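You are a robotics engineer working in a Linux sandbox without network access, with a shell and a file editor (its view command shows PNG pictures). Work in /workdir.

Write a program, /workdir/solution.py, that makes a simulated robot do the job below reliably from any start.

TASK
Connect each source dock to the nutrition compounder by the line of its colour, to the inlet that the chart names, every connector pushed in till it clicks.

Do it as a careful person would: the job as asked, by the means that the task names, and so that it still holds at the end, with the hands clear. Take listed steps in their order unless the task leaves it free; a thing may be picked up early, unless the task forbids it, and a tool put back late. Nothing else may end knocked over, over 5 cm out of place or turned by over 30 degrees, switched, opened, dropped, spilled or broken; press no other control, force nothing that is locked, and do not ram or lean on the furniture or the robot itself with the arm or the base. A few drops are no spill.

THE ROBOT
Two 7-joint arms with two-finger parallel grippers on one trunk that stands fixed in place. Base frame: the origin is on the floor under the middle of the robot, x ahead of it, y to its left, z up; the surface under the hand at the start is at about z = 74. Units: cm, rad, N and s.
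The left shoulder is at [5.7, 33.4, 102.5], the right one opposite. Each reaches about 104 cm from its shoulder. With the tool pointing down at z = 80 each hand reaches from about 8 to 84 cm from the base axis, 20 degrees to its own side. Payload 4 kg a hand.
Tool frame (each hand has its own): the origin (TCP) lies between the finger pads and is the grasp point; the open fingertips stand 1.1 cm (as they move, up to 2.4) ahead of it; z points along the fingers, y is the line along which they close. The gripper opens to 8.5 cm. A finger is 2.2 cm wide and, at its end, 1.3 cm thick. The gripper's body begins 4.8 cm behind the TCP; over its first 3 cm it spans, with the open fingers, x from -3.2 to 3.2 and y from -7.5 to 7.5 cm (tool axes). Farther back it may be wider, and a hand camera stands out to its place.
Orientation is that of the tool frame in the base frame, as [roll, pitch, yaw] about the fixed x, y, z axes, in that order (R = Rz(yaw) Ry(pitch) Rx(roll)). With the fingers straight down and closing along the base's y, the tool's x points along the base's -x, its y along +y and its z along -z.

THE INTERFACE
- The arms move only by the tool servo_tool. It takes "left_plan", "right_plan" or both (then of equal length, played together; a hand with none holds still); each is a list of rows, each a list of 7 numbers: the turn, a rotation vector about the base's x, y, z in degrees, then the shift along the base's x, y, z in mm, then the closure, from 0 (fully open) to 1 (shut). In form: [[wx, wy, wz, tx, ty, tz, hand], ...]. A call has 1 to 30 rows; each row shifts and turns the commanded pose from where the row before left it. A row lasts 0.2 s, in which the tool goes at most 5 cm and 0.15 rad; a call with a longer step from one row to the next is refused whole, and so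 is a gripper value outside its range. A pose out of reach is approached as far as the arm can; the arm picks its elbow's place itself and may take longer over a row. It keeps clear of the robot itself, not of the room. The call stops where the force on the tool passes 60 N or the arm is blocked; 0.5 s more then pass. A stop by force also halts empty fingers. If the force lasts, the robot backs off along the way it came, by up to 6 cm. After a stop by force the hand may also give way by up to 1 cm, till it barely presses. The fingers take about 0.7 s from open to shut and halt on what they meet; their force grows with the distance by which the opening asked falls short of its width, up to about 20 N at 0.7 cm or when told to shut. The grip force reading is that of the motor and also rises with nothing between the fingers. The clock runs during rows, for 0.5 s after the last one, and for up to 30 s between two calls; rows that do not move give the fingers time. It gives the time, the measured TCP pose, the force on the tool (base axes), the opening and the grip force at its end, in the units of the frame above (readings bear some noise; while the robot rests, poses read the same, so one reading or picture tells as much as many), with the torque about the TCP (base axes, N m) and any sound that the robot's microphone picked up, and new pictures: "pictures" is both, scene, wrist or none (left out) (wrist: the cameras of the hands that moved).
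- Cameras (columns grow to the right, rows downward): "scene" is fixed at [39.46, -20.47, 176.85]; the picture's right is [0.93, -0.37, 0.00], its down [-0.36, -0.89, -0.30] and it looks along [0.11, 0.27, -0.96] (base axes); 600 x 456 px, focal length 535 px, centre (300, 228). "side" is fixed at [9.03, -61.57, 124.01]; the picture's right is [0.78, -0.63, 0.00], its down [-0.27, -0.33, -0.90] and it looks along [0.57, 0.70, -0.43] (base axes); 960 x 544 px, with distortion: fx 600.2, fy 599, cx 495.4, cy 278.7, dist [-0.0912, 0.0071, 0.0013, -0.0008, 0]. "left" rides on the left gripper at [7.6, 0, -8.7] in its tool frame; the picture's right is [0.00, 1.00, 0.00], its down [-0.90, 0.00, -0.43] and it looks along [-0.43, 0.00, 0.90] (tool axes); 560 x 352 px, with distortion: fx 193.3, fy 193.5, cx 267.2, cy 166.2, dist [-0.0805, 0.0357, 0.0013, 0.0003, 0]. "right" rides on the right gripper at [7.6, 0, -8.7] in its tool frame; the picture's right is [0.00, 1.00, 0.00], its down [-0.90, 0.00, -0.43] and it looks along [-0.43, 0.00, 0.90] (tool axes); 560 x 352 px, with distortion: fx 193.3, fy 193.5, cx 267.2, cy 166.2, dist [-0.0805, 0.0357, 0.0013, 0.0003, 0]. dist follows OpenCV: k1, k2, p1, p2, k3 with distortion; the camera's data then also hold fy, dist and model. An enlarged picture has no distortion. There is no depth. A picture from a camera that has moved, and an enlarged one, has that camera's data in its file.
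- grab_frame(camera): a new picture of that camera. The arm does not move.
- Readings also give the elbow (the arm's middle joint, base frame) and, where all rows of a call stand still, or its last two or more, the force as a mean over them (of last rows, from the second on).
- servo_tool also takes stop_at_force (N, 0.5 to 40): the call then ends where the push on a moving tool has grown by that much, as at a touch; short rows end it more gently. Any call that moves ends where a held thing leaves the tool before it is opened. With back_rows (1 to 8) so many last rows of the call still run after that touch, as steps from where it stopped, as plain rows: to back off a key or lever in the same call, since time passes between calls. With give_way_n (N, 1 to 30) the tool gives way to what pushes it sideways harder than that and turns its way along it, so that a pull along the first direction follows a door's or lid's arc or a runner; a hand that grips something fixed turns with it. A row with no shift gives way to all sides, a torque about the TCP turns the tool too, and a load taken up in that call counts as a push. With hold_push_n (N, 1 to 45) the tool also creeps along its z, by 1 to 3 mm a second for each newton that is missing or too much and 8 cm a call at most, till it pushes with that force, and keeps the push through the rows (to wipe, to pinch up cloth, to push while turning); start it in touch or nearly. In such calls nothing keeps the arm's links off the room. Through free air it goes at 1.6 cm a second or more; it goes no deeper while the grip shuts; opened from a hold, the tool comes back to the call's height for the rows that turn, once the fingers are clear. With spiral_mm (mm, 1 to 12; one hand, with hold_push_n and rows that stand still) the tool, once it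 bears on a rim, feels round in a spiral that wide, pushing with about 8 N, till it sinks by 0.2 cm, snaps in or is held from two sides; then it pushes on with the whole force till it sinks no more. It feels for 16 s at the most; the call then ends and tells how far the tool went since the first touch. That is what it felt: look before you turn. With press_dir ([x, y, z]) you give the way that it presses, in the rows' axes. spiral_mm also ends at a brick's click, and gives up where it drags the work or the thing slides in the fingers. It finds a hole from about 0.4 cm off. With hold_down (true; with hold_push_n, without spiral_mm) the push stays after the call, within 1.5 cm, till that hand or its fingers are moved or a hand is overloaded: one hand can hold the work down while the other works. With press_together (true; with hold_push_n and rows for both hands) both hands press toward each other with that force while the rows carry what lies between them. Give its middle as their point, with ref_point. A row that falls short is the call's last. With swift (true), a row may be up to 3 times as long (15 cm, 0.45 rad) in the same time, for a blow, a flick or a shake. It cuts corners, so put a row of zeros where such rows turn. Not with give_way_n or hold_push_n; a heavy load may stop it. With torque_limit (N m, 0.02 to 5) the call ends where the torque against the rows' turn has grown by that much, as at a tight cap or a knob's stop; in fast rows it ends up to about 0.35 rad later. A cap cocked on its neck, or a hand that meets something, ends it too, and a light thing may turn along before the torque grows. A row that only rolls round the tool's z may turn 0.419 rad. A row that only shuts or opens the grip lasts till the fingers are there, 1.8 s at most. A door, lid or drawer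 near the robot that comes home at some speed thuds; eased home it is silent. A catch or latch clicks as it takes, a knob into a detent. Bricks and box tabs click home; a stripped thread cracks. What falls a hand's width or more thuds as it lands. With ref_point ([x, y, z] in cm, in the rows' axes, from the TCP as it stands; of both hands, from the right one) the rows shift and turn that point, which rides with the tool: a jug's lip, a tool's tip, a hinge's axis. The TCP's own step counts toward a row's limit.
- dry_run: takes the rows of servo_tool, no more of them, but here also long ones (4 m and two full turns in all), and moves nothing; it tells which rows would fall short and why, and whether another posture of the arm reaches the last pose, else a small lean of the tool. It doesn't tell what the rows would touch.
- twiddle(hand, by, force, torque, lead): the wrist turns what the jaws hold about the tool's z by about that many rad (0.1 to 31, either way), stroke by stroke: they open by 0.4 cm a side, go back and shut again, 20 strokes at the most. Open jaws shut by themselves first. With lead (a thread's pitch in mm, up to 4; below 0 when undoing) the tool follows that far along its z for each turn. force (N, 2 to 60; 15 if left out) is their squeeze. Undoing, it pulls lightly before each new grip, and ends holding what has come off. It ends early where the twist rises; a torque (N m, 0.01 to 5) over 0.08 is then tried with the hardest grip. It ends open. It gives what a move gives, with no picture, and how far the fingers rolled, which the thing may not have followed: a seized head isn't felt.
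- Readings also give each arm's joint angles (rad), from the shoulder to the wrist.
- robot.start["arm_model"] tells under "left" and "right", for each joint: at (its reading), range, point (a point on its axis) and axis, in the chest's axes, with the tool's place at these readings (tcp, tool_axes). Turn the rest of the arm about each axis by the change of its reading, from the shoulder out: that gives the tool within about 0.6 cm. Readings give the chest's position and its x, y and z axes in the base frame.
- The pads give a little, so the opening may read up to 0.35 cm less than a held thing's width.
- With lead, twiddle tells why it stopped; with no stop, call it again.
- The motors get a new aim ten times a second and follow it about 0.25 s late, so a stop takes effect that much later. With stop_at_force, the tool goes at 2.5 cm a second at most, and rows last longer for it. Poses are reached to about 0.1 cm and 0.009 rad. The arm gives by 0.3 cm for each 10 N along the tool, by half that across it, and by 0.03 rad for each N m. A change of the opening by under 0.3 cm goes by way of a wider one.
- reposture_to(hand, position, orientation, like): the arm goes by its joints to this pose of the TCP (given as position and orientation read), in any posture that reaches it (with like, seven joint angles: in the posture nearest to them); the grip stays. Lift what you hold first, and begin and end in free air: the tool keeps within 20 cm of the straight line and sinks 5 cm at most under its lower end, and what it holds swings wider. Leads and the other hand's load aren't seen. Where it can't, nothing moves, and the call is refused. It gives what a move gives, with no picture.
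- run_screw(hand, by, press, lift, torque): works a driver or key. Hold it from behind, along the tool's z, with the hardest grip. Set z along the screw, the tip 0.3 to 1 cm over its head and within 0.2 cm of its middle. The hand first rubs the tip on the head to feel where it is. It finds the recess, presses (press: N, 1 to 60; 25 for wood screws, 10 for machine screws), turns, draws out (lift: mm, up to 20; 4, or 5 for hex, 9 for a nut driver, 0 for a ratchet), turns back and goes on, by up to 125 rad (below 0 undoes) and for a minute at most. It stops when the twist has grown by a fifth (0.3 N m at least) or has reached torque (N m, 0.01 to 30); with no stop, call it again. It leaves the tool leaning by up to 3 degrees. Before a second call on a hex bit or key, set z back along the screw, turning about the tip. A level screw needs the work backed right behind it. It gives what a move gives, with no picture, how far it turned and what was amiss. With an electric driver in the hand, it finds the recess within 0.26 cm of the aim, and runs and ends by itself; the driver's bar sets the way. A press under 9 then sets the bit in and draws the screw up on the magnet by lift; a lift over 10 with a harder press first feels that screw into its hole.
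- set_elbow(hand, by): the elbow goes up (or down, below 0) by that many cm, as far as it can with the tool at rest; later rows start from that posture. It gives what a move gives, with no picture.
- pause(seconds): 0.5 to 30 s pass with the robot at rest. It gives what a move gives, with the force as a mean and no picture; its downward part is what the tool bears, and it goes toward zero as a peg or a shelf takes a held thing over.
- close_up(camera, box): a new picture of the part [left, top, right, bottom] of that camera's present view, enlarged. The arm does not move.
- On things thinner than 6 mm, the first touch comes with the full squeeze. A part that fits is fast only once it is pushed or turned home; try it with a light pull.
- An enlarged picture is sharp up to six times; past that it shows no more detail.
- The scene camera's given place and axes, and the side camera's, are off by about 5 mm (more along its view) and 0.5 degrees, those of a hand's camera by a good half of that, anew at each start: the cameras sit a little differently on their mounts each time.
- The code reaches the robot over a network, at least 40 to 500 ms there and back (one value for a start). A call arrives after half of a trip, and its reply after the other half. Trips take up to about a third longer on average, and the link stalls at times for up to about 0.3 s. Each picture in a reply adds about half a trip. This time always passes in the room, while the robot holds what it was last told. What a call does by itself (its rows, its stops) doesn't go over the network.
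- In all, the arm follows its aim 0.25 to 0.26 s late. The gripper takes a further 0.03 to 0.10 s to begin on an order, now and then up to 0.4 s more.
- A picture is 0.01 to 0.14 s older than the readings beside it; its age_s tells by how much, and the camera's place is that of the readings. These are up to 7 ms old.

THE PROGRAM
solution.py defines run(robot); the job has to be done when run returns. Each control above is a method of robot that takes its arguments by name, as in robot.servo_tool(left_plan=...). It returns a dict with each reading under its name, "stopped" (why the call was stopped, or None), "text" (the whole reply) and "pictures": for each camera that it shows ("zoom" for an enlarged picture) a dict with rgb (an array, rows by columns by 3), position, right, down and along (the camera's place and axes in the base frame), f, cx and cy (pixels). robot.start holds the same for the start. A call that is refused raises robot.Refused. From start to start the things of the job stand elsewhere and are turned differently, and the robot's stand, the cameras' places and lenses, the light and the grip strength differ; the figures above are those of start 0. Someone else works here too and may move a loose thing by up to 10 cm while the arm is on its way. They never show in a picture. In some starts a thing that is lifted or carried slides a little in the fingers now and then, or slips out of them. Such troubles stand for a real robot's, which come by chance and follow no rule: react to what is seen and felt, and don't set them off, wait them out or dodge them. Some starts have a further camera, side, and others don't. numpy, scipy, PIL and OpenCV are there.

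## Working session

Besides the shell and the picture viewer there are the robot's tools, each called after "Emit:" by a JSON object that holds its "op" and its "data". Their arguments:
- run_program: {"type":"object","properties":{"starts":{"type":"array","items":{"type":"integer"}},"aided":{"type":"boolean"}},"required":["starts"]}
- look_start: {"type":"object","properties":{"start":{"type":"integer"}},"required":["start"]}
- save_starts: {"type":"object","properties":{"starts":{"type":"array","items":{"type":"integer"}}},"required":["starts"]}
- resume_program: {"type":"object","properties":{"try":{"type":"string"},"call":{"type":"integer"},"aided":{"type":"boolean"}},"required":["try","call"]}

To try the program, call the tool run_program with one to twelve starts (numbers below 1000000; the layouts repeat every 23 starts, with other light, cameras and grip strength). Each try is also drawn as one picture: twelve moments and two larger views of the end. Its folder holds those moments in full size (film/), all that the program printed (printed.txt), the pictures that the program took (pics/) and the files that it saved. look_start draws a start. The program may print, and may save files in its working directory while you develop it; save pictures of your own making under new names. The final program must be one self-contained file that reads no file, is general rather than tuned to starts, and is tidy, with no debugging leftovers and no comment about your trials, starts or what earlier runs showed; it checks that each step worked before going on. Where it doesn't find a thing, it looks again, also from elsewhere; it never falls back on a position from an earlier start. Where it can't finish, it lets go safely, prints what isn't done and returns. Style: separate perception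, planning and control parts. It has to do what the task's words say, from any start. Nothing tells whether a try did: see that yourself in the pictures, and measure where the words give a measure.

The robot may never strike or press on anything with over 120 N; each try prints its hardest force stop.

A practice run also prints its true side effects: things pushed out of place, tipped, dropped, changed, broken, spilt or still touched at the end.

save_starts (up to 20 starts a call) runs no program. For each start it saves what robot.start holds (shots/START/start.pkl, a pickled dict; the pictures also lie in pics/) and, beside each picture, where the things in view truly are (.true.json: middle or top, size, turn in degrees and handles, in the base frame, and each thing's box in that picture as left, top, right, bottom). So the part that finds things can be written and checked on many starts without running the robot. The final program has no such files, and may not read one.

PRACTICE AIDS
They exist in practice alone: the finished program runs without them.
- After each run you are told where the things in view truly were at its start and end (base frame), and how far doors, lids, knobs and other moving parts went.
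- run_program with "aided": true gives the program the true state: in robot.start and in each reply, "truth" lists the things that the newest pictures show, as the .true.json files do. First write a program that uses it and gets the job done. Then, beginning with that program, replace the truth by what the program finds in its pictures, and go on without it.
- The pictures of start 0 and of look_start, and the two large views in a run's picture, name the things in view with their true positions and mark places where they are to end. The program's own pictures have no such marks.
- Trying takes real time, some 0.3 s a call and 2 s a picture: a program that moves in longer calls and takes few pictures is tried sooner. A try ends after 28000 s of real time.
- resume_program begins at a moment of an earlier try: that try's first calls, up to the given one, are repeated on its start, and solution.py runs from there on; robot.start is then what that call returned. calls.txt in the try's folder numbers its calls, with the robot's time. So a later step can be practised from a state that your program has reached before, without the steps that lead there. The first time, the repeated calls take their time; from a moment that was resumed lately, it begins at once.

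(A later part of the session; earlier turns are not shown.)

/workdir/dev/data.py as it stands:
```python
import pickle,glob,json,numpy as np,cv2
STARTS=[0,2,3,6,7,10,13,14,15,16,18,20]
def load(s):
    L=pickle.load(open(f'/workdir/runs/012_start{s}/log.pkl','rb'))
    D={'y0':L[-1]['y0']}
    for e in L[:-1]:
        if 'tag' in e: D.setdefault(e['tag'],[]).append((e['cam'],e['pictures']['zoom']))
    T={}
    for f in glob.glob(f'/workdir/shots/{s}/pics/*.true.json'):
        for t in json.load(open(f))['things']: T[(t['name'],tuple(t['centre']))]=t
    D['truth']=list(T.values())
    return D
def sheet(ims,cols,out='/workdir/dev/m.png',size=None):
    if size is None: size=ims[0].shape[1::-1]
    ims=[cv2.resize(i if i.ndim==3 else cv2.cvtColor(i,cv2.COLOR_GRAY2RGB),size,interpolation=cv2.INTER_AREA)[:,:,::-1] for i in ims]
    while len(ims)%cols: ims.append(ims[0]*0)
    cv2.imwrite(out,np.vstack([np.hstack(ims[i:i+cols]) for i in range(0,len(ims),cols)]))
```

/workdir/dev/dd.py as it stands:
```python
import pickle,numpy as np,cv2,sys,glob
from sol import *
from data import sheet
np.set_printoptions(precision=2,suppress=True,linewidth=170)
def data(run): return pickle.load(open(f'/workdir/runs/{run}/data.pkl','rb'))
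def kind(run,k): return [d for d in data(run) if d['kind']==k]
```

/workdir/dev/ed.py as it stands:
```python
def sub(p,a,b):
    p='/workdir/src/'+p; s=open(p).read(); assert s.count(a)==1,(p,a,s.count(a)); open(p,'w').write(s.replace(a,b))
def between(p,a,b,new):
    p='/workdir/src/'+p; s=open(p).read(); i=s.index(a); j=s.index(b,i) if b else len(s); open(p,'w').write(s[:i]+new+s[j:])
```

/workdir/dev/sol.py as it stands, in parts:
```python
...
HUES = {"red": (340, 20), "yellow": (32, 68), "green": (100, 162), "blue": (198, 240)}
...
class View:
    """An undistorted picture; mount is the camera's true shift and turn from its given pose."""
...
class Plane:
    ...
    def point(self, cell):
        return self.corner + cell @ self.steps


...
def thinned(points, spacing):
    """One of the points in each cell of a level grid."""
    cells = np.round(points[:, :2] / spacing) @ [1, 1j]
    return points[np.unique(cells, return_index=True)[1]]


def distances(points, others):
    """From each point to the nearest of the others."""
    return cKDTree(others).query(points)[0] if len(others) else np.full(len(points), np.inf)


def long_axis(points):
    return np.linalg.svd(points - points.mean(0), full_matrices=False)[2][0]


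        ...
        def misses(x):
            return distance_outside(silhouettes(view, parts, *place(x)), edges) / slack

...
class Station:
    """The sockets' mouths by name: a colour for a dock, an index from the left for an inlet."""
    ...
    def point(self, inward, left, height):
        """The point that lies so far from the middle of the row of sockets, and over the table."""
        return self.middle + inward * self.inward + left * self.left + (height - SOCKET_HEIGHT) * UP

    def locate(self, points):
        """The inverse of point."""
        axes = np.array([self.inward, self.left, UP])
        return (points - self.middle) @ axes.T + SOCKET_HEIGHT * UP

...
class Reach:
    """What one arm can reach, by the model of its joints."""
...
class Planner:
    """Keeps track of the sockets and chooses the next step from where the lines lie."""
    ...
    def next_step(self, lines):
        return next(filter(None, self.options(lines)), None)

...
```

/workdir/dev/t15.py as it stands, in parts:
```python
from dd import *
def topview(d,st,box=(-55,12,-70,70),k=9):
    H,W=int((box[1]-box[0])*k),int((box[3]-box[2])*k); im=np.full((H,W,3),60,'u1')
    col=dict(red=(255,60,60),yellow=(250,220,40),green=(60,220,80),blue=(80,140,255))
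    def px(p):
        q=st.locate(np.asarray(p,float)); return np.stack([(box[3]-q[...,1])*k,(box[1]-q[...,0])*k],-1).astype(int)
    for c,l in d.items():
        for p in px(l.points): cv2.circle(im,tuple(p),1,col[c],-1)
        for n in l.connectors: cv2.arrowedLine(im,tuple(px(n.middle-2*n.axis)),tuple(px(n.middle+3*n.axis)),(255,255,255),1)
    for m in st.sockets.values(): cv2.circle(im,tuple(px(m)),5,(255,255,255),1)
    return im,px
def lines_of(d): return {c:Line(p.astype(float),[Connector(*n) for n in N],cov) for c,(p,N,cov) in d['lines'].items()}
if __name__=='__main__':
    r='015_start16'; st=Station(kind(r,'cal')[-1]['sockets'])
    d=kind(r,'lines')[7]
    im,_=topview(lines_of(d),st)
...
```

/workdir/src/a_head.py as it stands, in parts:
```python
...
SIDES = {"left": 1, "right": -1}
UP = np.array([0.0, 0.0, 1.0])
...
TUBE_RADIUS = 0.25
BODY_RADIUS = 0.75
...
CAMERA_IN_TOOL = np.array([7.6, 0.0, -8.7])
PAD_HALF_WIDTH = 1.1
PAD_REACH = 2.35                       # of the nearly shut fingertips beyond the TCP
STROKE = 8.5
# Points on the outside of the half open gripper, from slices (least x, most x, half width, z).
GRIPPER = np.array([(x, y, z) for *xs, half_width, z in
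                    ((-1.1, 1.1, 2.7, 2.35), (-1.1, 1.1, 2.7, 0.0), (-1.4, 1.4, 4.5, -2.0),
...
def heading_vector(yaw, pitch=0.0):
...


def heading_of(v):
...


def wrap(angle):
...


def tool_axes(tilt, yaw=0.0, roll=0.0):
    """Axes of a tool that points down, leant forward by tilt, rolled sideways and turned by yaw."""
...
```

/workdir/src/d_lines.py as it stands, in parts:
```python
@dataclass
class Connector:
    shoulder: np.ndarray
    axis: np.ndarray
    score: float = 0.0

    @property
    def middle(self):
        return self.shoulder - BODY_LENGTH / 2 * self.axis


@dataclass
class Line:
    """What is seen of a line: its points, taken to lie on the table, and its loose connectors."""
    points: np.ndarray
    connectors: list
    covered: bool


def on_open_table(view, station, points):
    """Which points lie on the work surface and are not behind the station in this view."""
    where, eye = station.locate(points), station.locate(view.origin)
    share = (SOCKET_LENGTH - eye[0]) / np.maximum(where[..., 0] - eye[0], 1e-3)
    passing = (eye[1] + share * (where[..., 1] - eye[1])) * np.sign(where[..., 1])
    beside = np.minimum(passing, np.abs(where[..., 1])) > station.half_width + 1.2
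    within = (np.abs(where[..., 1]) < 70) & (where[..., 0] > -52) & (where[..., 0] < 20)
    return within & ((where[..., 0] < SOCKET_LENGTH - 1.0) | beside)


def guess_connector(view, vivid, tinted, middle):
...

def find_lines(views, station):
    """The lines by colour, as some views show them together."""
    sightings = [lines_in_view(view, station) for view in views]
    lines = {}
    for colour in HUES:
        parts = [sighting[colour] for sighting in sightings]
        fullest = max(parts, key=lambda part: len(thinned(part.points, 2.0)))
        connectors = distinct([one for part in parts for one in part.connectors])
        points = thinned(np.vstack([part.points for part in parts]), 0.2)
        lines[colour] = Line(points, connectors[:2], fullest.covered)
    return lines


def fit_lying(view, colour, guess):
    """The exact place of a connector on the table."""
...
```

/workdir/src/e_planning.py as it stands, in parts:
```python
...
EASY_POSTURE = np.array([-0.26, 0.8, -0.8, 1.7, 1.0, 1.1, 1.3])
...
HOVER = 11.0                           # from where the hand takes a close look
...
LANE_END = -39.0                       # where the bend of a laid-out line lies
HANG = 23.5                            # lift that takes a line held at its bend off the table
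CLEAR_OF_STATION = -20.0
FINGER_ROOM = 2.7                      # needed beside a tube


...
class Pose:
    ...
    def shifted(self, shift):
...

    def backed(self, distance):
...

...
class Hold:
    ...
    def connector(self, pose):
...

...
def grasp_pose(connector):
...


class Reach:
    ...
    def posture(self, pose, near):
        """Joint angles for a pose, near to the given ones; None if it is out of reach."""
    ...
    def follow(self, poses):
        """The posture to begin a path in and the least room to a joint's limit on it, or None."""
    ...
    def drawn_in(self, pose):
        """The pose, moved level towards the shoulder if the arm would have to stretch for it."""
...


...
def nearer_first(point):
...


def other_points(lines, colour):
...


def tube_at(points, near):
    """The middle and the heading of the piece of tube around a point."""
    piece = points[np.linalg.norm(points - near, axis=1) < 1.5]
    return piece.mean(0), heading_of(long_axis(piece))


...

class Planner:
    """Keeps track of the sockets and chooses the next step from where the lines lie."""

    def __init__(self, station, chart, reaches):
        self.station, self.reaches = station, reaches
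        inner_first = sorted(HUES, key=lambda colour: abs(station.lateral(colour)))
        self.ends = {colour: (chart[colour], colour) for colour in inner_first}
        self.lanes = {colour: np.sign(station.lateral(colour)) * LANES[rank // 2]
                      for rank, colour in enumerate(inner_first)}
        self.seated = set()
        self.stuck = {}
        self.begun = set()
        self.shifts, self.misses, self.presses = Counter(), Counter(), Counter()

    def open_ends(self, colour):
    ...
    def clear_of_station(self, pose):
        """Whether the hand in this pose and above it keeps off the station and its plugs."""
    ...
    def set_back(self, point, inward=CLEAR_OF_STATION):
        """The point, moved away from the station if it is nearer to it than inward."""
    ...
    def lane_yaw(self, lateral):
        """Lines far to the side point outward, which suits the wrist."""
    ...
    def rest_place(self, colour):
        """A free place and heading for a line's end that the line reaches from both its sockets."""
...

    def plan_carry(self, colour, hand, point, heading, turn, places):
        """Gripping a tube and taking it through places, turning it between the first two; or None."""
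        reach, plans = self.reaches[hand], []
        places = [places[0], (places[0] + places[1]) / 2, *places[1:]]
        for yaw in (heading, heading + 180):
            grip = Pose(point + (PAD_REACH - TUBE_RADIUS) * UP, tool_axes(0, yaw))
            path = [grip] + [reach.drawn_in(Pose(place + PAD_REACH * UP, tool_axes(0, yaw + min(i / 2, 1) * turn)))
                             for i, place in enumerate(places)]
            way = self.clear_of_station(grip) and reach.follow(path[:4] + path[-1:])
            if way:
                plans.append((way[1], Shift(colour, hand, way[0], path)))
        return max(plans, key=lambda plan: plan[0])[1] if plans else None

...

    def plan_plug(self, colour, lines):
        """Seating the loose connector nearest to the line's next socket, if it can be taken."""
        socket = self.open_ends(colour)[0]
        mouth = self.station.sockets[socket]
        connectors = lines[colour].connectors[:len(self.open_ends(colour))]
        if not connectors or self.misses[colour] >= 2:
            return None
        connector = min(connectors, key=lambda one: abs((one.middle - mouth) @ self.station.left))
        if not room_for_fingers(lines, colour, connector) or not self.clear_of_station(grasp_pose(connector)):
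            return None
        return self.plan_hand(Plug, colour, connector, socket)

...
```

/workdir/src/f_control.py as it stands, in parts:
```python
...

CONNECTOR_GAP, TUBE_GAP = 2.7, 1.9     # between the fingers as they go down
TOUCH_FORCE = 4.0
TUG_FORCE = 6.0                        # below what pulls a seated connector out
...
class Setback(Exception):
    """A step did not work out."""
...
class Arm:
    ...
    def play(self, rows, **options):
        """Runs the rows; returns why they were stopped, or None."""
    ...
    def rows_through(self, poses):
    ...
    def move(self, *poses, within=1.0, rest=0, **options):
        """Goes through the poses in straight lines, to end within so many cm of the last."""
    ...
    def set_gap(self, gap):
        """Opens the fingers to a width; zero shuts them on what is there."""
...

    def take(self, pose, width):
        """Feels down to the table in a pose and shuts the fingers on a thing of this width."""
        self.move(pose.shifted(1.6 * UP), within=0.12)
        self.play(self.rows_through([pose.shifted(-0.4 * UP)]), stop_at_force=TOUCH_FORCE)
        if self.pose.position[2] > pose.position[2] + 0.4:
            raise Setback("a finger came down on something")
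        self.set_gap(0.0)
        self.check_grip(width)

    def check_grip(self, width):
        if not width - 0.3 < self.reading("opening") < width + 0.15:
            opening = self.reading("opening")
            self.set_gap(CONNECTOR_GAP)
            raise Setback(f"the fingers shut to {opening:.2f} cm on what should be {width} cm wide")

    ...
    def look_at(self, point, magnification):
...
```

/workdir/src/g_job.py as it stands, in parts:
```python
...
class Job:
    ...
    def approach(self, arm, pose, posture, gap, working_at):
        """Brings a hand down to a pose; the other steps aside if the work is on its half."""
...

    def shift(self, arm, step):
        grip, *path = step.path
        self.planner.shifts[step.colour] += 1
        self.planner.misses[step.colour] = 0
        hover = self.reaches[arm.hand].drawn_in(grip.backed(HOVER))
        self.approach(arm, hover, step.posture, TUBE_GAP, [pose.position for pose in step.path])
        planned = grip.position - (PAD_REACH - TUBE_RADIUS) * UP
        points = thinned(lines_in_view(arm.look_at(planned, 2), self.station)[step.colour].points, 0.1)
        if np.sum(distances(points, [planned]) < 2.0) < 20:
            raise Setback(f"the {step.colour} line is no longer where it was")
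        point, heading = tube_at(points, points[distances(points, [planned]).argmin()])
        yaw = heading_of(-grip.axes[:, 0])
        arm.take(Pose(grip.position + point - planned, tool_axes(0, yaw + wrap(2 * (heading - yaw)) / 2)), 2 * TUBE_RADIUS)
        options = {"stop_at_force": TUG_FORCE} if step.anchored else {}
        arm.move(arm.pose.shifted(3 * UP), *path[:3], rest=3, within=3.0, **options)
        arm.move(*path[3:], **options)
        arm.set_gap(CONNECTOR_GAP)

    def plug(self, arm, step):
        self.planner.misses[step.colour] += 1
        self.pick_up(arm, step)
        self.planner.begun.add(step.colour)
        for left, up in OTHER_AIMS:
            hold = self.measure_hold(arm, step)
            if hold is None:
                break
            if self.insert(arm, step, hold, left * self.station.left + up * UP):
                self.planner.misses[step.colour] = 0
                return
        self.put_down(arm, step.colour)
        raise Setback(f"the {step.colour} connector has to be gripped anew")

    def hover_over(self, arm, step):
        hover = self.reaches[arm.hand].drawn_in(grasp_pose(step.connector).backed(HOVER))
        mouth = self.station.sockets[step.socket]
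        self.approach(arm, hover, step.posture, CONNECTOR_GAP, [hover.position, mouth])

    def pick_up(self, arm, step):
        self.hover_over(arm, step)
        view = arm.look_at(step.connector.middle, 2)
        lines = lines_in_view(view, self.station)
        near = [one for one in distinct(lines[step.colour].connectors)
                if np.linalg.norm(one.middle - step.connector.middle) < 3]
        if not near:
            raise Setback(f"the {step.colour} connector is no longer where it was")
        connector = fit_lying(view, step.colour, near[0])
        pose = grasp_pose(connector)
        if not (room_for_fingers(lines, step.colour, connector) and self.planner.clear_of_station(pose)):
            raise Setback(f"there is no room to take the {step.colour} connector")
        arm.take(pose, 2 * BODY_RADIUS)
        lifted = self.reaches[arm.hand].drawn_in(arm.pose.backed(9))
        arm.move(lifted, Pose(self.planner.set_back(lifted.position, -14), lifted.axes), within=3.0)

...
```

View /workdir/dev/m.png

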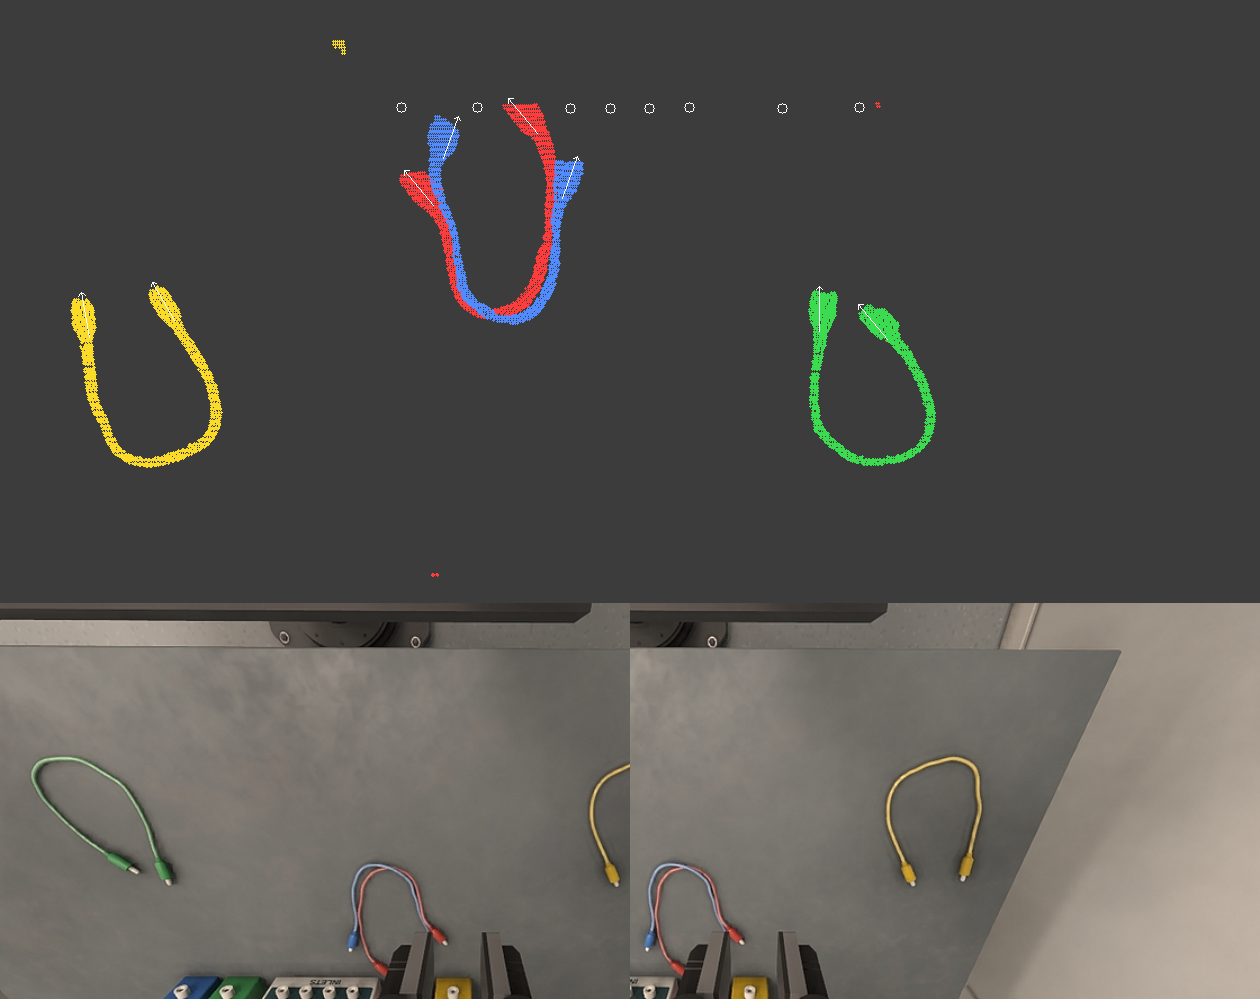

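```bash
cd /workdir/dev && python - <<'E'
from ed import *
p='a_head.py'
sub(p,"PAD_HALF_WIDTH = 1.1\n","PAD_HALF_WIDTH = 1.1\nFINGER_THICKNESS = 1.3\n")
sub(p,"STROKE = 8.5\n","STROKE = 8.5\nCONNECTOR_GAP, TUBE_GAP = 2.7, 1.7     # between the fingers as they go down\n")
p='f_control.py'
sub(p,"CONNECTOR_GAP, TUBE_GAP = 2.7, 1.9     # between the fingers as they go down\n","")
between(p,"    def take(","    def check_grip(",'''    def take(self, pose, width, most_above):
        """Feels down to a pose on the table and shuts the fingers on a thing of this width."""
        self.move(pose.shifted(1.6 * UP), within=0.12)
        self.play(self.rows_through([pose.shifted(-0.4 * UP)]), stop_at_force=TOUCH_FORCE)
        if self.pose.position[2] > pose.position[2] + most_above:
            raise Setback("a finger came down on something")
        self.set_gap(0.0)
        self.check_grip(width)

''')
p='d_lines.py'
sub(p,"(where[..., 0] > -52)","(where[..., 0] > -50)")
sub(p,"def find_lines(",'''def without_specks(points):
    company = cKDTree(thinned(points, 1.0)).query_ball_point(points, 6.0, return_length=True)
    return points[company > 8]


def find_lines(''')
sub(p,"points = thinned(np.vstack([part.points for part in parts]), 0.2)","points = without_specks(thinned(np.vstack([part.points for part in parts]), 0.2))")
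p='e_planning.py'
sub(p,"FINGER_ROOM = 2.7                      # needed beside a tube\n","")
between(p,"@dataclass\nclass Shift:","@dataclass\nclass Plug:",'''@dataclass
class Grip:
    """A place to take a line from straight above, on its tube or on a connector."""
    point: np.ndarray
    heading: float
    radius: float
    cost: float = 0.0

    @property
    def gap(self):
        return TUBE_GAP if self.radius == TUBE_RADIUS else CONNECTOR_GAP

    def pose(self, near_yaw):
        yaw = near_yaw + wrap(2 * (self.heading - near_yaw)) / 2
        return Pose(self.point + (PAD_REACH - self.radius) * UP, tool_axes(0, yaw))


@dataclass
class Shift:
    """Carrying a line along a path of poses that begins with the grip."""
    colour: str
    hand: str
    posture: np.ndarray
    grip: Grip
    path: list
    anchored: bool = False


''')
between(p,"def tube_at(","class Planner:",'''def crowding(lines, colour, grip):
    """How far other lines, or other parts of this one, reach into the room for the fingers."""
    axes = np.array([heading_vector(grip.heading), heading_vector(grip.heading + 90)]).T
    own, others = (np.abs((points - grip.point) @ axes)
                   for points in (lines[colour].points, other_points(lines, colour)))
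    offsets = np.vstack([others, own[own[:, 1] > 3 * grip.radius + 0.6]])
    room = [PAD_HALF_WIDTH + 0.5, grip.gap / 2 + FINGER_THICKNESS + 0.3]
    return np.sort(np.append((room - offsets).min(1), np.zeros(3)))[-3]


def connector_grip(connector, cost=0.0):
    return Grip(connector.middle, heading_of(connector.axis), BODY_RADIUS, cost)


def tube_grips(lines, colour, wish):
    """Places to grip a tube, cheapest first, by wish and by room for the fingers."""
    line, grips = lines[colour], []
    places = thinned(line.points, 1.0)
    places = places[distances(places, [one.middle for one in line.connectors]) > 4.5]
    for place, cost in zip(places, wish(places) if len(places) else []):
        piece = line.points[np.linalg.norm(line.points - place, axis=1) < 1.5]
        if len(piece) > 8:
            grip = Grip(piece.mean(0), heading_of(long_axis(piece)), TUBE_RADIUS)
            grips.append(replace(grip, cost=cost + min(35 * crowding(lines, colour, grip), 28)))
    return sorted(grips, key=lambda grip: grip.cost)


def room_for_fingers(lines, colour, connector):
    return crowding(lines, colour, connector_grip(connector)) < 0.1


''')
sub(p,"        self.begun = set()\n","        self.begun = set()\n        self.failed_grips = []\n")
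between(p,"    def plan_carry(","    def plan_plug(",'''    def best_grips(self, grips):
        """A few of the grips, apart from each other; those near to a failed one cost more."""
        kept = []
        grips = [replace(grip, cost=grip.cost + 15 * np.sum(distances(self.failed_grips, [grip.point]) < 3))
                 for grip in grips] if self.failed_grips else grips
        for grip in sorted(grips, key=lambda grip: grip.cost):
            if len(kept) < 8 and distances([grip.point], [other.point for other in kept])[0] > 2.5:
                kept.append(grip)
        return kept

    def plan_carry(self, colour, hand, grip, turn, places):
        """Gripping a line and taking it through places, turning it between the first two; or None."""
        reach, plans = self.reaches[hand], []
        places = [places[0], (places[0] + places[1]) / 2, *places[1:]]
        for yaw in (grip.heading, grip.heading + 180):
            path = [grip.pose(yaw)]
            for i, place in enumerate(places):
                axes = tool_axes(0, yaw + min(i / 2, 1) * turn)
                path.append(reach.drawn_in(Pose(place + PAD_REACH * UP, axes)))
            way = self.clear_of_station(path[0]) and reach.follow(path[:4] + path[-1:])
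            if way:
                plans.append((way[1], Shift(colour, hand, way[0], grip, path)))
        return max(plans, key=lambda plan: plan[0])[1] if plans else None

    def lay_out_choices(self, colour, lines):
        """Grips on a line, best at its bend, and places to take it to, as (cost, lateral, grip)."""
        line, lane = lines[colour], self.lanes[colour]
        ends = [one.middle for one in line.connectors]

        def wish(points):
            to_ends = distances(points, ends or [self.station.middle])
            return to_ends.max() - to_ends

        grips = tube_grips(lines, colour, wish) + [connector_grip(one, 19) for one in line.connectors]
        grips = self.best_grips(grips)
        others = self.station.locate(other_points(lines, colour))
        for lateral in (lane, *np.sign(lane) * np.array([12, 0, -12])):
            crowded = np.sum((others[:, 0] < -18) & (np.abs(others[:, 1] - lateral) < 9)) > 10
            cost = 5 * line.covered + 8 * crowded + abs(lateral - lane) / 3 + 2 * self.shifts[colour]
            yield from ((cost + grip.cost, lateral, grip) for grip in grips)

    def plan_lay_out(self, colours, lines):
        """Lifting one of these loose lines and laying it down in or towards its lane."""
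        choices = [(*choice, colour) for colour in colours
                   for choice in self.lay_out_choices(colour, lines)]
        for _, lateral, grip, colour in sorted(choices, key=lambda choice: choice[0]):
            yaw, bend = self.lane_yaw(lateral), self.station.point(LANE_END, lateral, 0)
            lifted = self.set_back(0.2 * grip.point + 0.8 * lines[colour].points.mean(0)) + HANG * UP
            descent = [bend + (HANG - 1.5) * (1 - np.sin(angle)) * heading_vector(yaw)
                       + (HANG * np.cos(angle) + 0.4) * UP
                       for angle in np.radians([0, 25, 50, 70, 90])]
            turn = wrap(2 * (yaw + 90 - grip.heading)) / 2
            for hand in nearer_first(bend):
                top = Pose(descent[0] + PAD_REACH * UP, tool_axes(0, 90 * SIDES[hand]))
                if self.reaches[hand].posture(top, EASY_POSTURE) is None:
                    continue
                step = self.plan_carry(colour, hand, grip, turn, [lifted, *descent])
                if step:
                    return step
        return None

    def plan_tug(self, colour, lines):
        """Bringing the free end of a half connected line to its rest place."""
        free = lines[colour].connectors[:1]
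        anchor = next(self.station.sockets[end] for end in self.ends[colour] if end in self.seated)
        place, yaw = self.rest_place(colour)

        def wish(points):
            to_anchor = distances(points, [anchor])
            return distances(points, [free[0].middle]) if free else to_anchor.max() - to_anchor

        grips = tube_grips(lines, colour, wish) + [connector_grip(one, 7) for one in free]
        for grip in self.best_grips(grips):
            outward = free[0].shoulder - grip.point if free else grip.point - anchor
            heading = grip.heading + 180 * (heading_vector(grip.heading) @ outward < 0)
            places = [self.set_back(grip.point, -10) + 8 * UP, place + 4 * heading_vector(yaw) + 8 * UP,
                      place + 0.4 * UP]
            for turn, hand in product((wrap(yaw - heading), 0), nearer_first(grip.point)):
                step = self.plan_carry(colour, hand, grip, turn, places)
                if step:
                    return replace(step, anchored=True)
        return None

''')
p='g_job.py'
between(p,"    def shift(self","    def plug(self",'''    def shift(self, arm, step):
        planned, *path = step.path
        hover = self.reaches[arm.hand].drawn_in(planned.backed(HOVER))
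        self.planner.failed_grips.append(step.grip.point)
        self.approach(arm, hover, step.posture, step.grip.gap, [pose.position for pose in step.path])
        grip = self.find_grip(arm, step)
        arm.take(grip.pose(heading_of(-planned.axes[:, 0])), 2 * grip.radius, most_above=0.7)
        self.planner.shifts[step.colour] += 1
        self.planner.misses[step.colour] = 0
        options = {"stop_at_force": TUG_FORCE} if step.anchored else {}
        arm.move(arm.pose.shifted(3 * UP), *path[:3], rest=3, within=3.0, **options)
        arm.move(*path[3:], **options)
        arm.set_gap(CONNECTOR_GAP)
        self.planner.failed_grips.clear()

    def find_grip(self, arm, step):
        """The planned grip as a close look shows it."""
        planned = step.grip.point
        if step.grip.radius == BODY_RADIUS:
            return connector_grip(self.find_connector(arm, step.colour, planned)[0])
        lines = find_lines([arm.look_at(planned, 2)], self.station)
        grips = tube_grips(lines, step.colour, lambda points: 2 * distances(points, [planned]))
        grips = [grip for grip in grips if np.linalg.norm(grip.point - planned) < 2.5]
        if not grips:
            raise Setback(f"the {step.colour} line is no longer where it was")
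        return grips[0]

    def find_connector(self, arm, colour, expected):
        """The connector at this place as a close look shows it, and the lines around it."""
        view = arm.look_at(expected, 2)
        lines = find_lines([view], self.station)
        near = [one for one in lines[colour].connectors if np.linalg.norm(one.middle - expected) < 3]
        if not near:
            raise Setback(f"the {colour} connector is no longer where it was")
        nearest = min(near, key=lambda one: np.linalg.norm(one.middle - expected))
        return fit_lying(view, colour, nearest), lines

''')
between(p,"        view = arm.look_at(step.connector.middle, 2)","        pose = grasp_pose(connector)","        connector, lines = self.find_connector(arm, step.colour, step.connector.middle)\n")
sub(p,"arm.take(pose, 2 * BODY_RADIUS)","arm.take(pose, 2 * BODY_RADIUS, most_above=0.4)")
E
cd ..; sh dev/build.sh dev; cat dev/t8.py
```

```text
from data import *; from sol import *; import time
np.set_printoptions(precision=1,suppress=True,linewidth=170)
for s in STARTS:
    D=load(s); so,m=pickle.load(open(f'cal{s}.pkl','rb')); st=Station(so); S=pickle.load(open(f'../shots/{s}/start.pkl','rb'))
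    L=find_lines([View(p,h,m[h]) for h,p in D['survey']],st)
    P=Planner(st,dict(yellow=1,red=2,green=0,blue=3),{h:Reach(S,h) for h in SIDES})
    o=[]; t=time.time()
    r=P.next_step(L); o.append(f'{D["y0"]:.0f} first {r.colour} {time.time()-t:.1f}s')
    for c in HUES:
        r=P.plan_lay_out([c],L)
        o.append(f'{c[0]}{"+" if P.in_lane(c,L) else ""} '+(f'{r.hand[0]}{st.locate(r.path[0].position)[:2]}>{st.locate(r.path[-1].position)[1]:.0f} q7 {r.posture[6]:.1f}' if r else 'None'))
    print(s,' | '.join(o),'%.1fs'%(time.time()-t))
h=Hold.intended(); print(h,h.fits_socket(),h.pose(np.zeros(3),0).position,h.connector(h.pose(np.zeros(3),30)),Hold.measured(h.pose(np.zeros(3),30),h.connector(h.pose(np.zeros(3),30))))
```

```bash
cd /workdir/dev && cat > t16.py <<'E'
from t15 import *
from data import *
import time
cases=[]
for s in STARTS:
    D=load(s); so,m=pickle.load(open(f'cal{s}.pkl','rb')); st=Station(so)
    cases.append((s,st,[View(p,h,m[h]) for h,p in D['survey']]))
r='015_start16'; cases.append((16,Station(kind(r,'cal')[-1]['sockets']),[View(*v) for v in kind(r,'lines')[7]['views']]))
ims=[]
for s,st,V in cases:
    S=pickle.load(open(f'../shots/{s}/start.pkl','rb')); L=find_lines(V,st)
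    P=Planner(st,dict(yellow=1,red=2,green=0,blue=3),{h:Reach(S,h) for h in SIDES})
    im,px=topview(L,st,(-38,12,-48,48),5); t=time.time(); first=P.next_step(L); t=time.time()-t; o=[]
    for c in HUES:
        r=P.plan_lay_out([c],L)
        if r: cv2.line(im,*[tuple(px(r.grip.point+k*2.2*heading_vector(r.grip.heading+90))) for k in (-1,1)],(255,0,255) if c==first.colour else (255,255,255),2)
        o.append(f'{c[0]} '+(f'{r.hand[0]} {r.grip.cost:.0f} r{r.grip.radius} >{st.locate(r.path[-1].position)[1]:.0f}' if r else 'None'))
    print(s,first.colour,'%.1fs'%t,' | '.join(o)); cv2.putText(im,str(s),(5,20),0,.6,(255,255,255)); ims.append(im)
sheet(ims,3)
E
python t16.py
```

```text
0 red 0.9s r l 0 r0.25 >28 | y l 0 r0.25 >51 | g r 0 r0.25 >-28 | b r 0 r0.25 >-51
2 green 0.9s r l 0 r0.25 >28 | y l 0 r0.25 >51 | g r 0 r0.25 >-28 | b r 0 r0.25 >-51
3 red 0.6s r l 0 r0.25 >28 | y l 11 r0.25 >51 | g r 13 r0.25 >-28 | b r 0 r0.25 >-51
6 green 0.6s r l 0 r0.25 >28 | y l 0 r0.25 >51 | g r 0 r0.25 >-28 | b r 1 r0.25 >-51
7 red 0.7s r l 0 r0.25 >28 | y l 0 r0.25 >51 | g r 0 r0.25 >-28 | b r 0 r0.25 >-51
10 green 0.5s r l 0 r0.25 >28 | y l 0 r0.25 >51 | g r 0 r0.25 >-28 | b r 0 r0.25 >-51
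13 green 0.8s r l 0 r0.25 >28 | y l 0 r0.25 >51 | g r 0 r0.25 >-28 | b r 0 r0.25 >-51
14 yellow 1.2s r l 0 r0.25 >28 | y l 1 r0.25 >51 | g r 0 r0.25 >-28 | b r 0 r0.25 >-51
15 red 0.6s r l 0 r0.25 >28 | y l 8 r0.25 >51 | g r 0 r0.25 >-28 | b r 19 r0.75 >-51
16 green 0.7s r l 19 r0.75 >28 | y l 0 r0.25 >51 | g r 0 r0.25 >-28 | b r 28 r0.25 >-51
18 green 0.6s r l 0 r0.25 >28 | y l 0 r0.25 >51 | g r 0 r0.25 >-28 | b r 0 r0.25 >-51
20 green 0.7s r l 0 r0.25 >28 | y l 0 r0.25 >51 | g r 0 r0.25 >-28 | b r 1 r0.25 >-51
16 green 0.6s r l 19 r0.75 >28 | y l 0 r0.25 >51 | g r 0 r0.25 >-28 | b r 28 r0.25 >-51
```

View /workdir/dev/m.png

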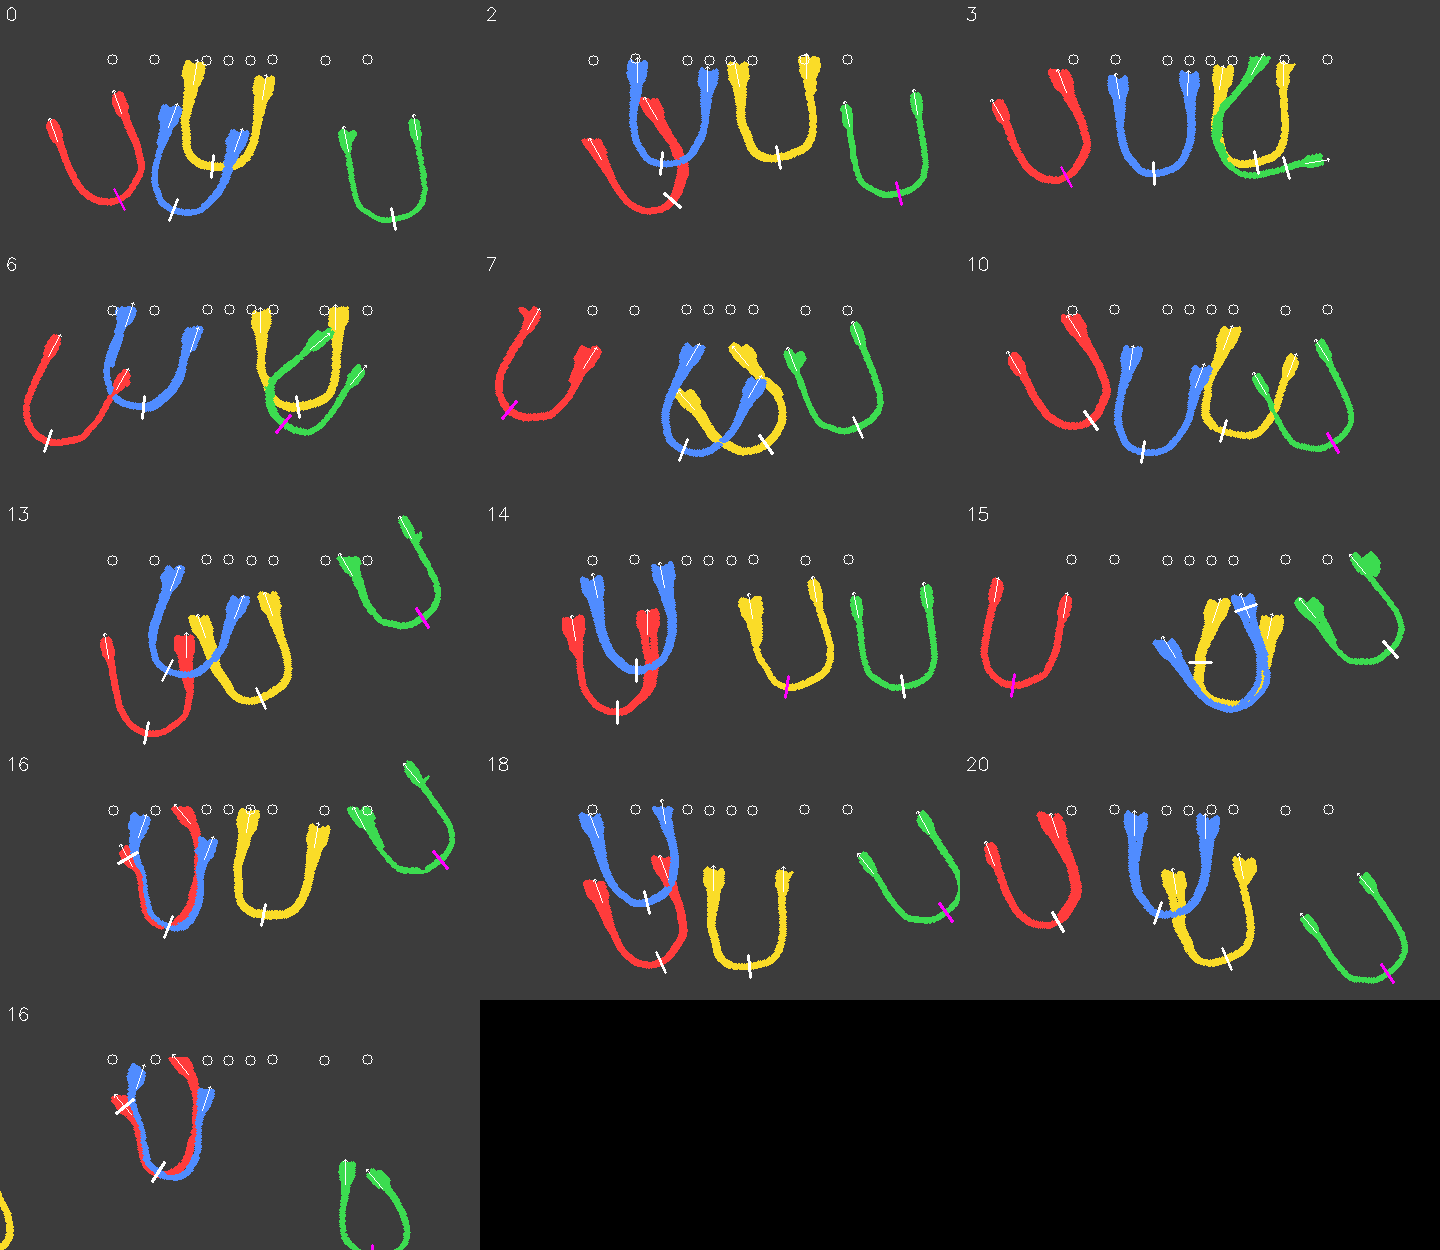

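```bash
cd /workdir && for s in 4 5 8; do echo == $s; grep -v '  #' runs/015_start$s/dbg.txt | grep -E 'STEP|HELD|PUSH|SETB|GAP' | sed 's/array//g; s/moved \[[^]]*\]//' | cut -c1-130; done
```

```text
== 4
 134.1 STEP 0.4s ('Shift', 'green', 'right') (([-24.94, -23.37,   2.35]), ([-39.  , -28.  ,   2.75]), False)
 179.9 STEP 1.2s ('Shift', 'blue', 'right') (([-20.55,  13.73,   2.35]), ([-39.  , -51.  ,   2.75]), False)
 226.8 STEP 0.5s ('Shift', 'blue', 'right') (([-35.33, -57.31,   2.35]), ([-39.  , -51.  ,   2.75]), False)
 257.7 STEP 0.5s ('Shift', 'blue', 'right') (([-31.38, -43.93,   2.35]), ([-39.  , -51.  ,   2.75]), False)
 287.9 STEP 5.8s ('Shift', 'yellow', 'left') (([-29.89,   3.29,   2.35]), ([-39.  ,  51.  ,   2.75]), False)
 337.4 STEP 0.2s ('Plug', 'red', 'right') (([-14.15,  22.88,   0.75]), 2)
 363.8 HELD red met 0.67  pitch -0.9 ERR [-0.02 -0.03 -0.02] yaw 0.1 pitch -0.9 true 0
 385.7 PUSH [-0.03  8.3 ] snaps 1 grip 30.9 left to go [-0.02 -0.08 -0.08]
 396.3 STEP 0.1s ('Plug', 'red', 'left') (([-17.82,  21.52,   0.75]), 'red')
 417.7 HELD red met 0.67  pitch 0.2 ERR [-0.18 -0.05  0.08] yaw -1.2 pitch 0.2 true -1
 438.5 PUSH [0.13 9.9 ] snaps 2 grip 31.0 left to go [ 0.14 -0.13 -0.02]
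 446.0 STEP 0.2s ('Plug', 'green', 'left') (([-21.6 , -25.69,   0.75]), 0)
 470.8 HELD green met 0.78  pitch -0.5 ERR [ 0.03 -0.02  0.02] yaw 0.2 pitch -0.5 true 0
 491.6 PUSH [0.01 8.5 ] snaps 3 grip 30.2 left to go [-0.01 -0.09  0.09]
 503.0 STEP 0.1s ('Plug', 'green', 'right') (([-22.19, -18.59,   0.75]), 'green')
 525.8 HELD green met 0.61  pitch -2.0 ERR [ 0.03  0.01 -0.05] yaw -0.0 pitch -2.0 true 0
 546.7 PUSH [-0.01  8.  ] snaps 4 grip 30.8 left to go [-0.09 -0.02  0.09]
 555.4 STEP 0.2s ('Plug', 'blue', 'right') (([-18.73, -52.47,   0.75]), 3)
 576.3 HELD blue met 0.74  pitch 1.8 ERR [ 0.06  0.03 -0.09] yaw -179.9 pitch 1.8 true 4
 598.7 PUSH [-0.04  9.7 ] snaps 5 grip 31.6 left to go [-0.03 -0.03  0.17]
 607.5 STEP 0.1s ('Plug', 'blue', 'right') (([-22.39, -25.55,   0.75]), 'blue')
 625.1 HELD blue met 0.59  pitch 5.7 ERR [ 0.1  -0.   -0.11] yaw -175.3 pitch 5.7 true 8
 646.1 PUSH [-0.09  9.7 ] snaps 6 grip 30.8 left to go [-0.09  0.05  0.26]
 654.7 STEP 0.1s ('Plug', 'yellow', 'left') (([-30.5 ,  57.79,   0.75]), 1)
 681.9 HELD yellow met 0.73  pitch -1.7 ERR [-0.16 -0.04  0.06] yaw -0.9 pitch -1.7 true 1
 701.2 PUSH [0.19 8.8 ] snaps 7 grip 30.7 left to go [ 0.16 -0.09  0.01]
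 712.5 STEP 0.1s ('Plug', 'yellow', 'left') (([-21.99,  29.67,   0.75]), 'yellow')
 734.1 HELD yellow met 0.71  pitch 2.6 ERR [-0.07 -0.02 -0.04] yaw -0.8 pitch 2.6 true 0
 755.1 PUSH [0.09 9.6 ] snaps 8 grip 30.2 left to go [-0.02 -0.11  0.  ]
 770.3 GAP red red -0.1
 770.3 GAP 1 yellow -0.1
 770.3 GAP yellow yellow -0.18
 770.3 GAP 0 green 0.0
 782.4 GAP 2 red -0.04
 782.4 GAP green green 0.02
 782.4 GAP 3 blue 0.06
 782.4 GAP blue blue 0.0
== 5
  79.6 STEP 0.4s ('Shift', 'blue', 'right') (([-23.23,  14.02,   2.35]), ([-39.  , -51.  ,   2.75]), False)
 140.7 STEP 0.4s ('Shift', 'red', 'left') (([-18.7 ,  43.77,   2.35]), ([-39.  ,  28.  ,   2.75]), False)
 176.1 STEP 0.4s ('Shift', 'yellow', 'left') (([-23.15, -14.46,   2.35]), ([-39.  ,  51.  ,   2.75]), False)
 223.9 STEP 0.3s ('Plug', 'green', 'left') (([-18.36, -21.87,   0.75]), 0)
 250.8 HELD green met 0.74  pitch 0.1 ERR [ 0.   -0.01 -0.01] yaw 0.0 pitch 0.1 true 0
 272.9 PUSH [0.01 9.2 ] snaps 1 grip 32.8 left to go [-0.09 -0.05  0.02]
 283.1 STEP 0.1s ('Plug', 'green', 'right') (([-18.28, -19.31,   0.75]), 'green')
 304.9 HELD green met 0.74  pitch -1.4 ERR [ 0.01 -0.04 -0.04] yaw 0.0 pitch -1.4 true 0
 327.1 PUSH [-0.02  8.  ] snaps 2 grip 32.7 left to go [-0.04  0.01 -0.03]
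 334.9 STEP 0.2s ('Plug', 'red', 'right') (([-21.9 ,  19.74,   0.75]), 2)
 361.8 HELD red met 0.73  pitch -1.3 ERR [-0.07  0.03 -0.03] yaw -0.3 pitch -1.3 true 0
 384.9 PUSH [0.06 9.2 ] snaps 3 grip 32.5 left to go [-0.1  -0.03  0.  ]
 395.7 STEP 0.1s ('Plug', 'red', 'left') (([-21.84,  21.69,   0.75]), 'red')
 419.3 HELD red met 0.68  pitch -0.6 ERR [-0.03 -0.05  0.05] yaw -1.0 pitch -0.6 true 0
 440.3 PUSH [0.06 8.  ] snaps 4 grip 33.3 left to go [0.02 0.01 0.03]
 448.3 STEP 0.2s ('Plug', 'blue', 'right') (([-19.51, -52.21,   0.75]), 3)
 469.4 HELD blue met 0.76  pitch -1.6 ERR [-0.04 -0.08  0.04] yaw -0.2 pitch -1.6 true 0
 491.7 PUSH [-0.07  8.9 ] snaps 5 grip 32.6 left to go [-0.11  0.    0.06]
 500.4 STEP 0.1s ('Plug', 'blue', 'right') (([-22.78, -28.6 ,   0.75]), 'blue')
 522.4 HELD blue met 0.66  pitch -1.6 ERR [-0.02  0.   -0.01] yaw 0.8 pitch -1.6 true 1
 545.0 PUSH [0.01 8.4 ] snaps 6 grip 32.6 left to go [-0.03  0.04  0.07]
 553.2 STEP 0.2s ('Plug', 'yellow', 'left') (([-20.33,  51.34,   0.75]), 1)
 576.6 HELD yellow met 0.70  pitch 0.6 ERR [-0.   -0.01 -0.03] yaw -0.2 pitch 0.6 true 0
 598.6 PUSH [-0.01  9.  ] snaps 7 grip 32.7 left to go [-0.12 -0.06  0.03]
 610.7 STEP 0.1s ('Plug', 'yellow', 'left') (([-23.29,  26.61,   0.75]), 'yellow')
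 634.1 HELD yellow met 0.72  pitch -0.7 ERR [-0.06 -0.03  0.1 ] yaw -0.9 pitch -0.7 true 0
 656.4 PUSH [0.11 7.9 ] snaps 8 grip 32.7 left to go [ 0.08  0.02 -0.  ]
 672.5 GAP red red -0.04
 672.5 GAP 1 yellow -0.08
 672.5 GAP yellow yellow -0.04
 672.5 GAP 0 green 0.02
 685.6 GAP 2 red -0.06
 685.6 GAP green green 0.0
 685.6 GAP 3 blue -0.02
 685.6 GAP blue blue 0.02
== 8
  73.3 STEP 0.5s ('Shift', 'yellow', 'left') (([-26.72, -16.3 ,   2.35]), ([-39.  ,  51.  ,   2.75]), False)
 131.1 STEP 0.5s ('Shift', 'green', 'right') (([-27.24, -28.78,   2.35]), ([-39.  , -28.  ,   2.75]), False)
 164.0 STEP 0.2s ('Shift', 'blue', 'right') (([-24.03,  10.  ,   2.35]), ([-39.  , -51.  ,   2.75]), False)
 207.4 STEP 0.3s ('Shift', 'red', 'left') (([-19.87,  16.19,   2.35]), ([-39.  ,  28.  ,   2.75]), False)
 238.8 STEP 0.2s ('Plug', 'red', 'right') (([-20.2 ,  24.08,   0.75]), 2)
 263.6 HELD red met 0.74  pitch -0.3 ERR [-0.12 -0.01  0.04] yaw 0.2 pitch -0.3 true 0
 284.2 PUSH [0.07 9.4 ] snaps 1 grip 32.7 left to go [ 0.06  0.03 -0.04]
 294.3 STEP 0.1s ('Plug', 'red', 'left') (([-23.51,  21.96,   0.75]), 'red')
 315.1 HELD red met 0.69  pitch -4.8 ERR [ 0.08  0.01 -0.09] yaw -1.8 pitch -4.8 true -6
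 338.1 PUSH [-0.27  9.2 ] snaps 2 grip 32.5 left to go [-0.29  0.08  0.05]
 345.8 STEP 0.2s ('Plug', 'green', 'left') (([-21.21, -23.81,   0.75]), 0)
 369.9 HELD green met 0.75  pitch -1.0 ERR [-0.08  0.01 -0.01] yaw 0.2 pitch -1.0 true 0
 388.7 PUSH [0.1 8.7] snaps 3 grip 33.3 left to go [ 0.07  0.03 -0.  ]
 399.0 STEP 0.1s ('Plug', 'green', 'right') (([-22.09, -18.65,   0.75]), 'green')
 420.1 HELD green met 0.68  pitch -0.7 ERR [-0.12  0.04  0.06] yaw 0.0 pitch -0.7 true 0
 440.0 PUSH [0.06 8.29] snaps 4 grip 32.7 left to go [ 0.06 -0.09 -0.04]
 448.1 STEP 0.2s ('Plug', 'yellow', 'left') (([-20.68,  50.68,   0.75]), 1)
 469.6 HELD yellow met 0.73  pitch 0.2 ERR [-0.07 -0.02  0.02] yaw 0.1 pitch 0.2 true 1
 490.2 PUSH [ 0.1 10.3] snaps 5 grip 33.0 left to go [ 0.04  0.03 -0.02]
 500.3 STEP 0.1s ('Plug', 'yellow', 'left') (([-22.49,  25.92,   0.75]), 'yellow')
 521.0 HELD yellow met 0.74  pitch 0.5 ERR [-0.02  0.01  0.01] yaw 0.3 pitch 0.5 true 0
 542.9 PUSH [-0.17  8.51] snaps 6 grip 33.2 left to go [-0.19  0.07  0.08]
 550.7 STEP 0.2s ('Plug', 'blue', 'right') (([-22.17, -43.91,   0.75]), 3)
 568.9 HELD blue met 0.78  pitch -1.1 ERR [-0.13 -0.05 -0.02] yaw 0.1 pitch -1.1 true -1
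 587.6 PUSH [0.27 9.8 ] snaps 7 grip 33.0 left to go [ 0.19  0.04 -0.13]
 595.4 STEP 0.1s ('Plug', 'blue', 'right') (([-23.28, -31.32,   0.75]), 'blue')
 615.8 HELD blue met 0.65  pitch 0.5 ERR [-0.05 -0.04 -0.06] yaw 0.3 pitch 0.5 true 0
 635.1 PUSH [0.12 8.59] snaps 8 grip 33.0 left to go [ 0.   -0.11 -0.07]
 649.3 GAP red red -0.1
 649.3 GAP 1 yellow 0.04
 649.3 GAP yellow yellow -0.16
 649.3 GAP 0 green 0.14
 661.1 GAP 2 red 0.02
 661.1 GAP green green 0.12
 661.1 GAP 3 blue 0.14
 661.1 GAP blue blue 0.1
```

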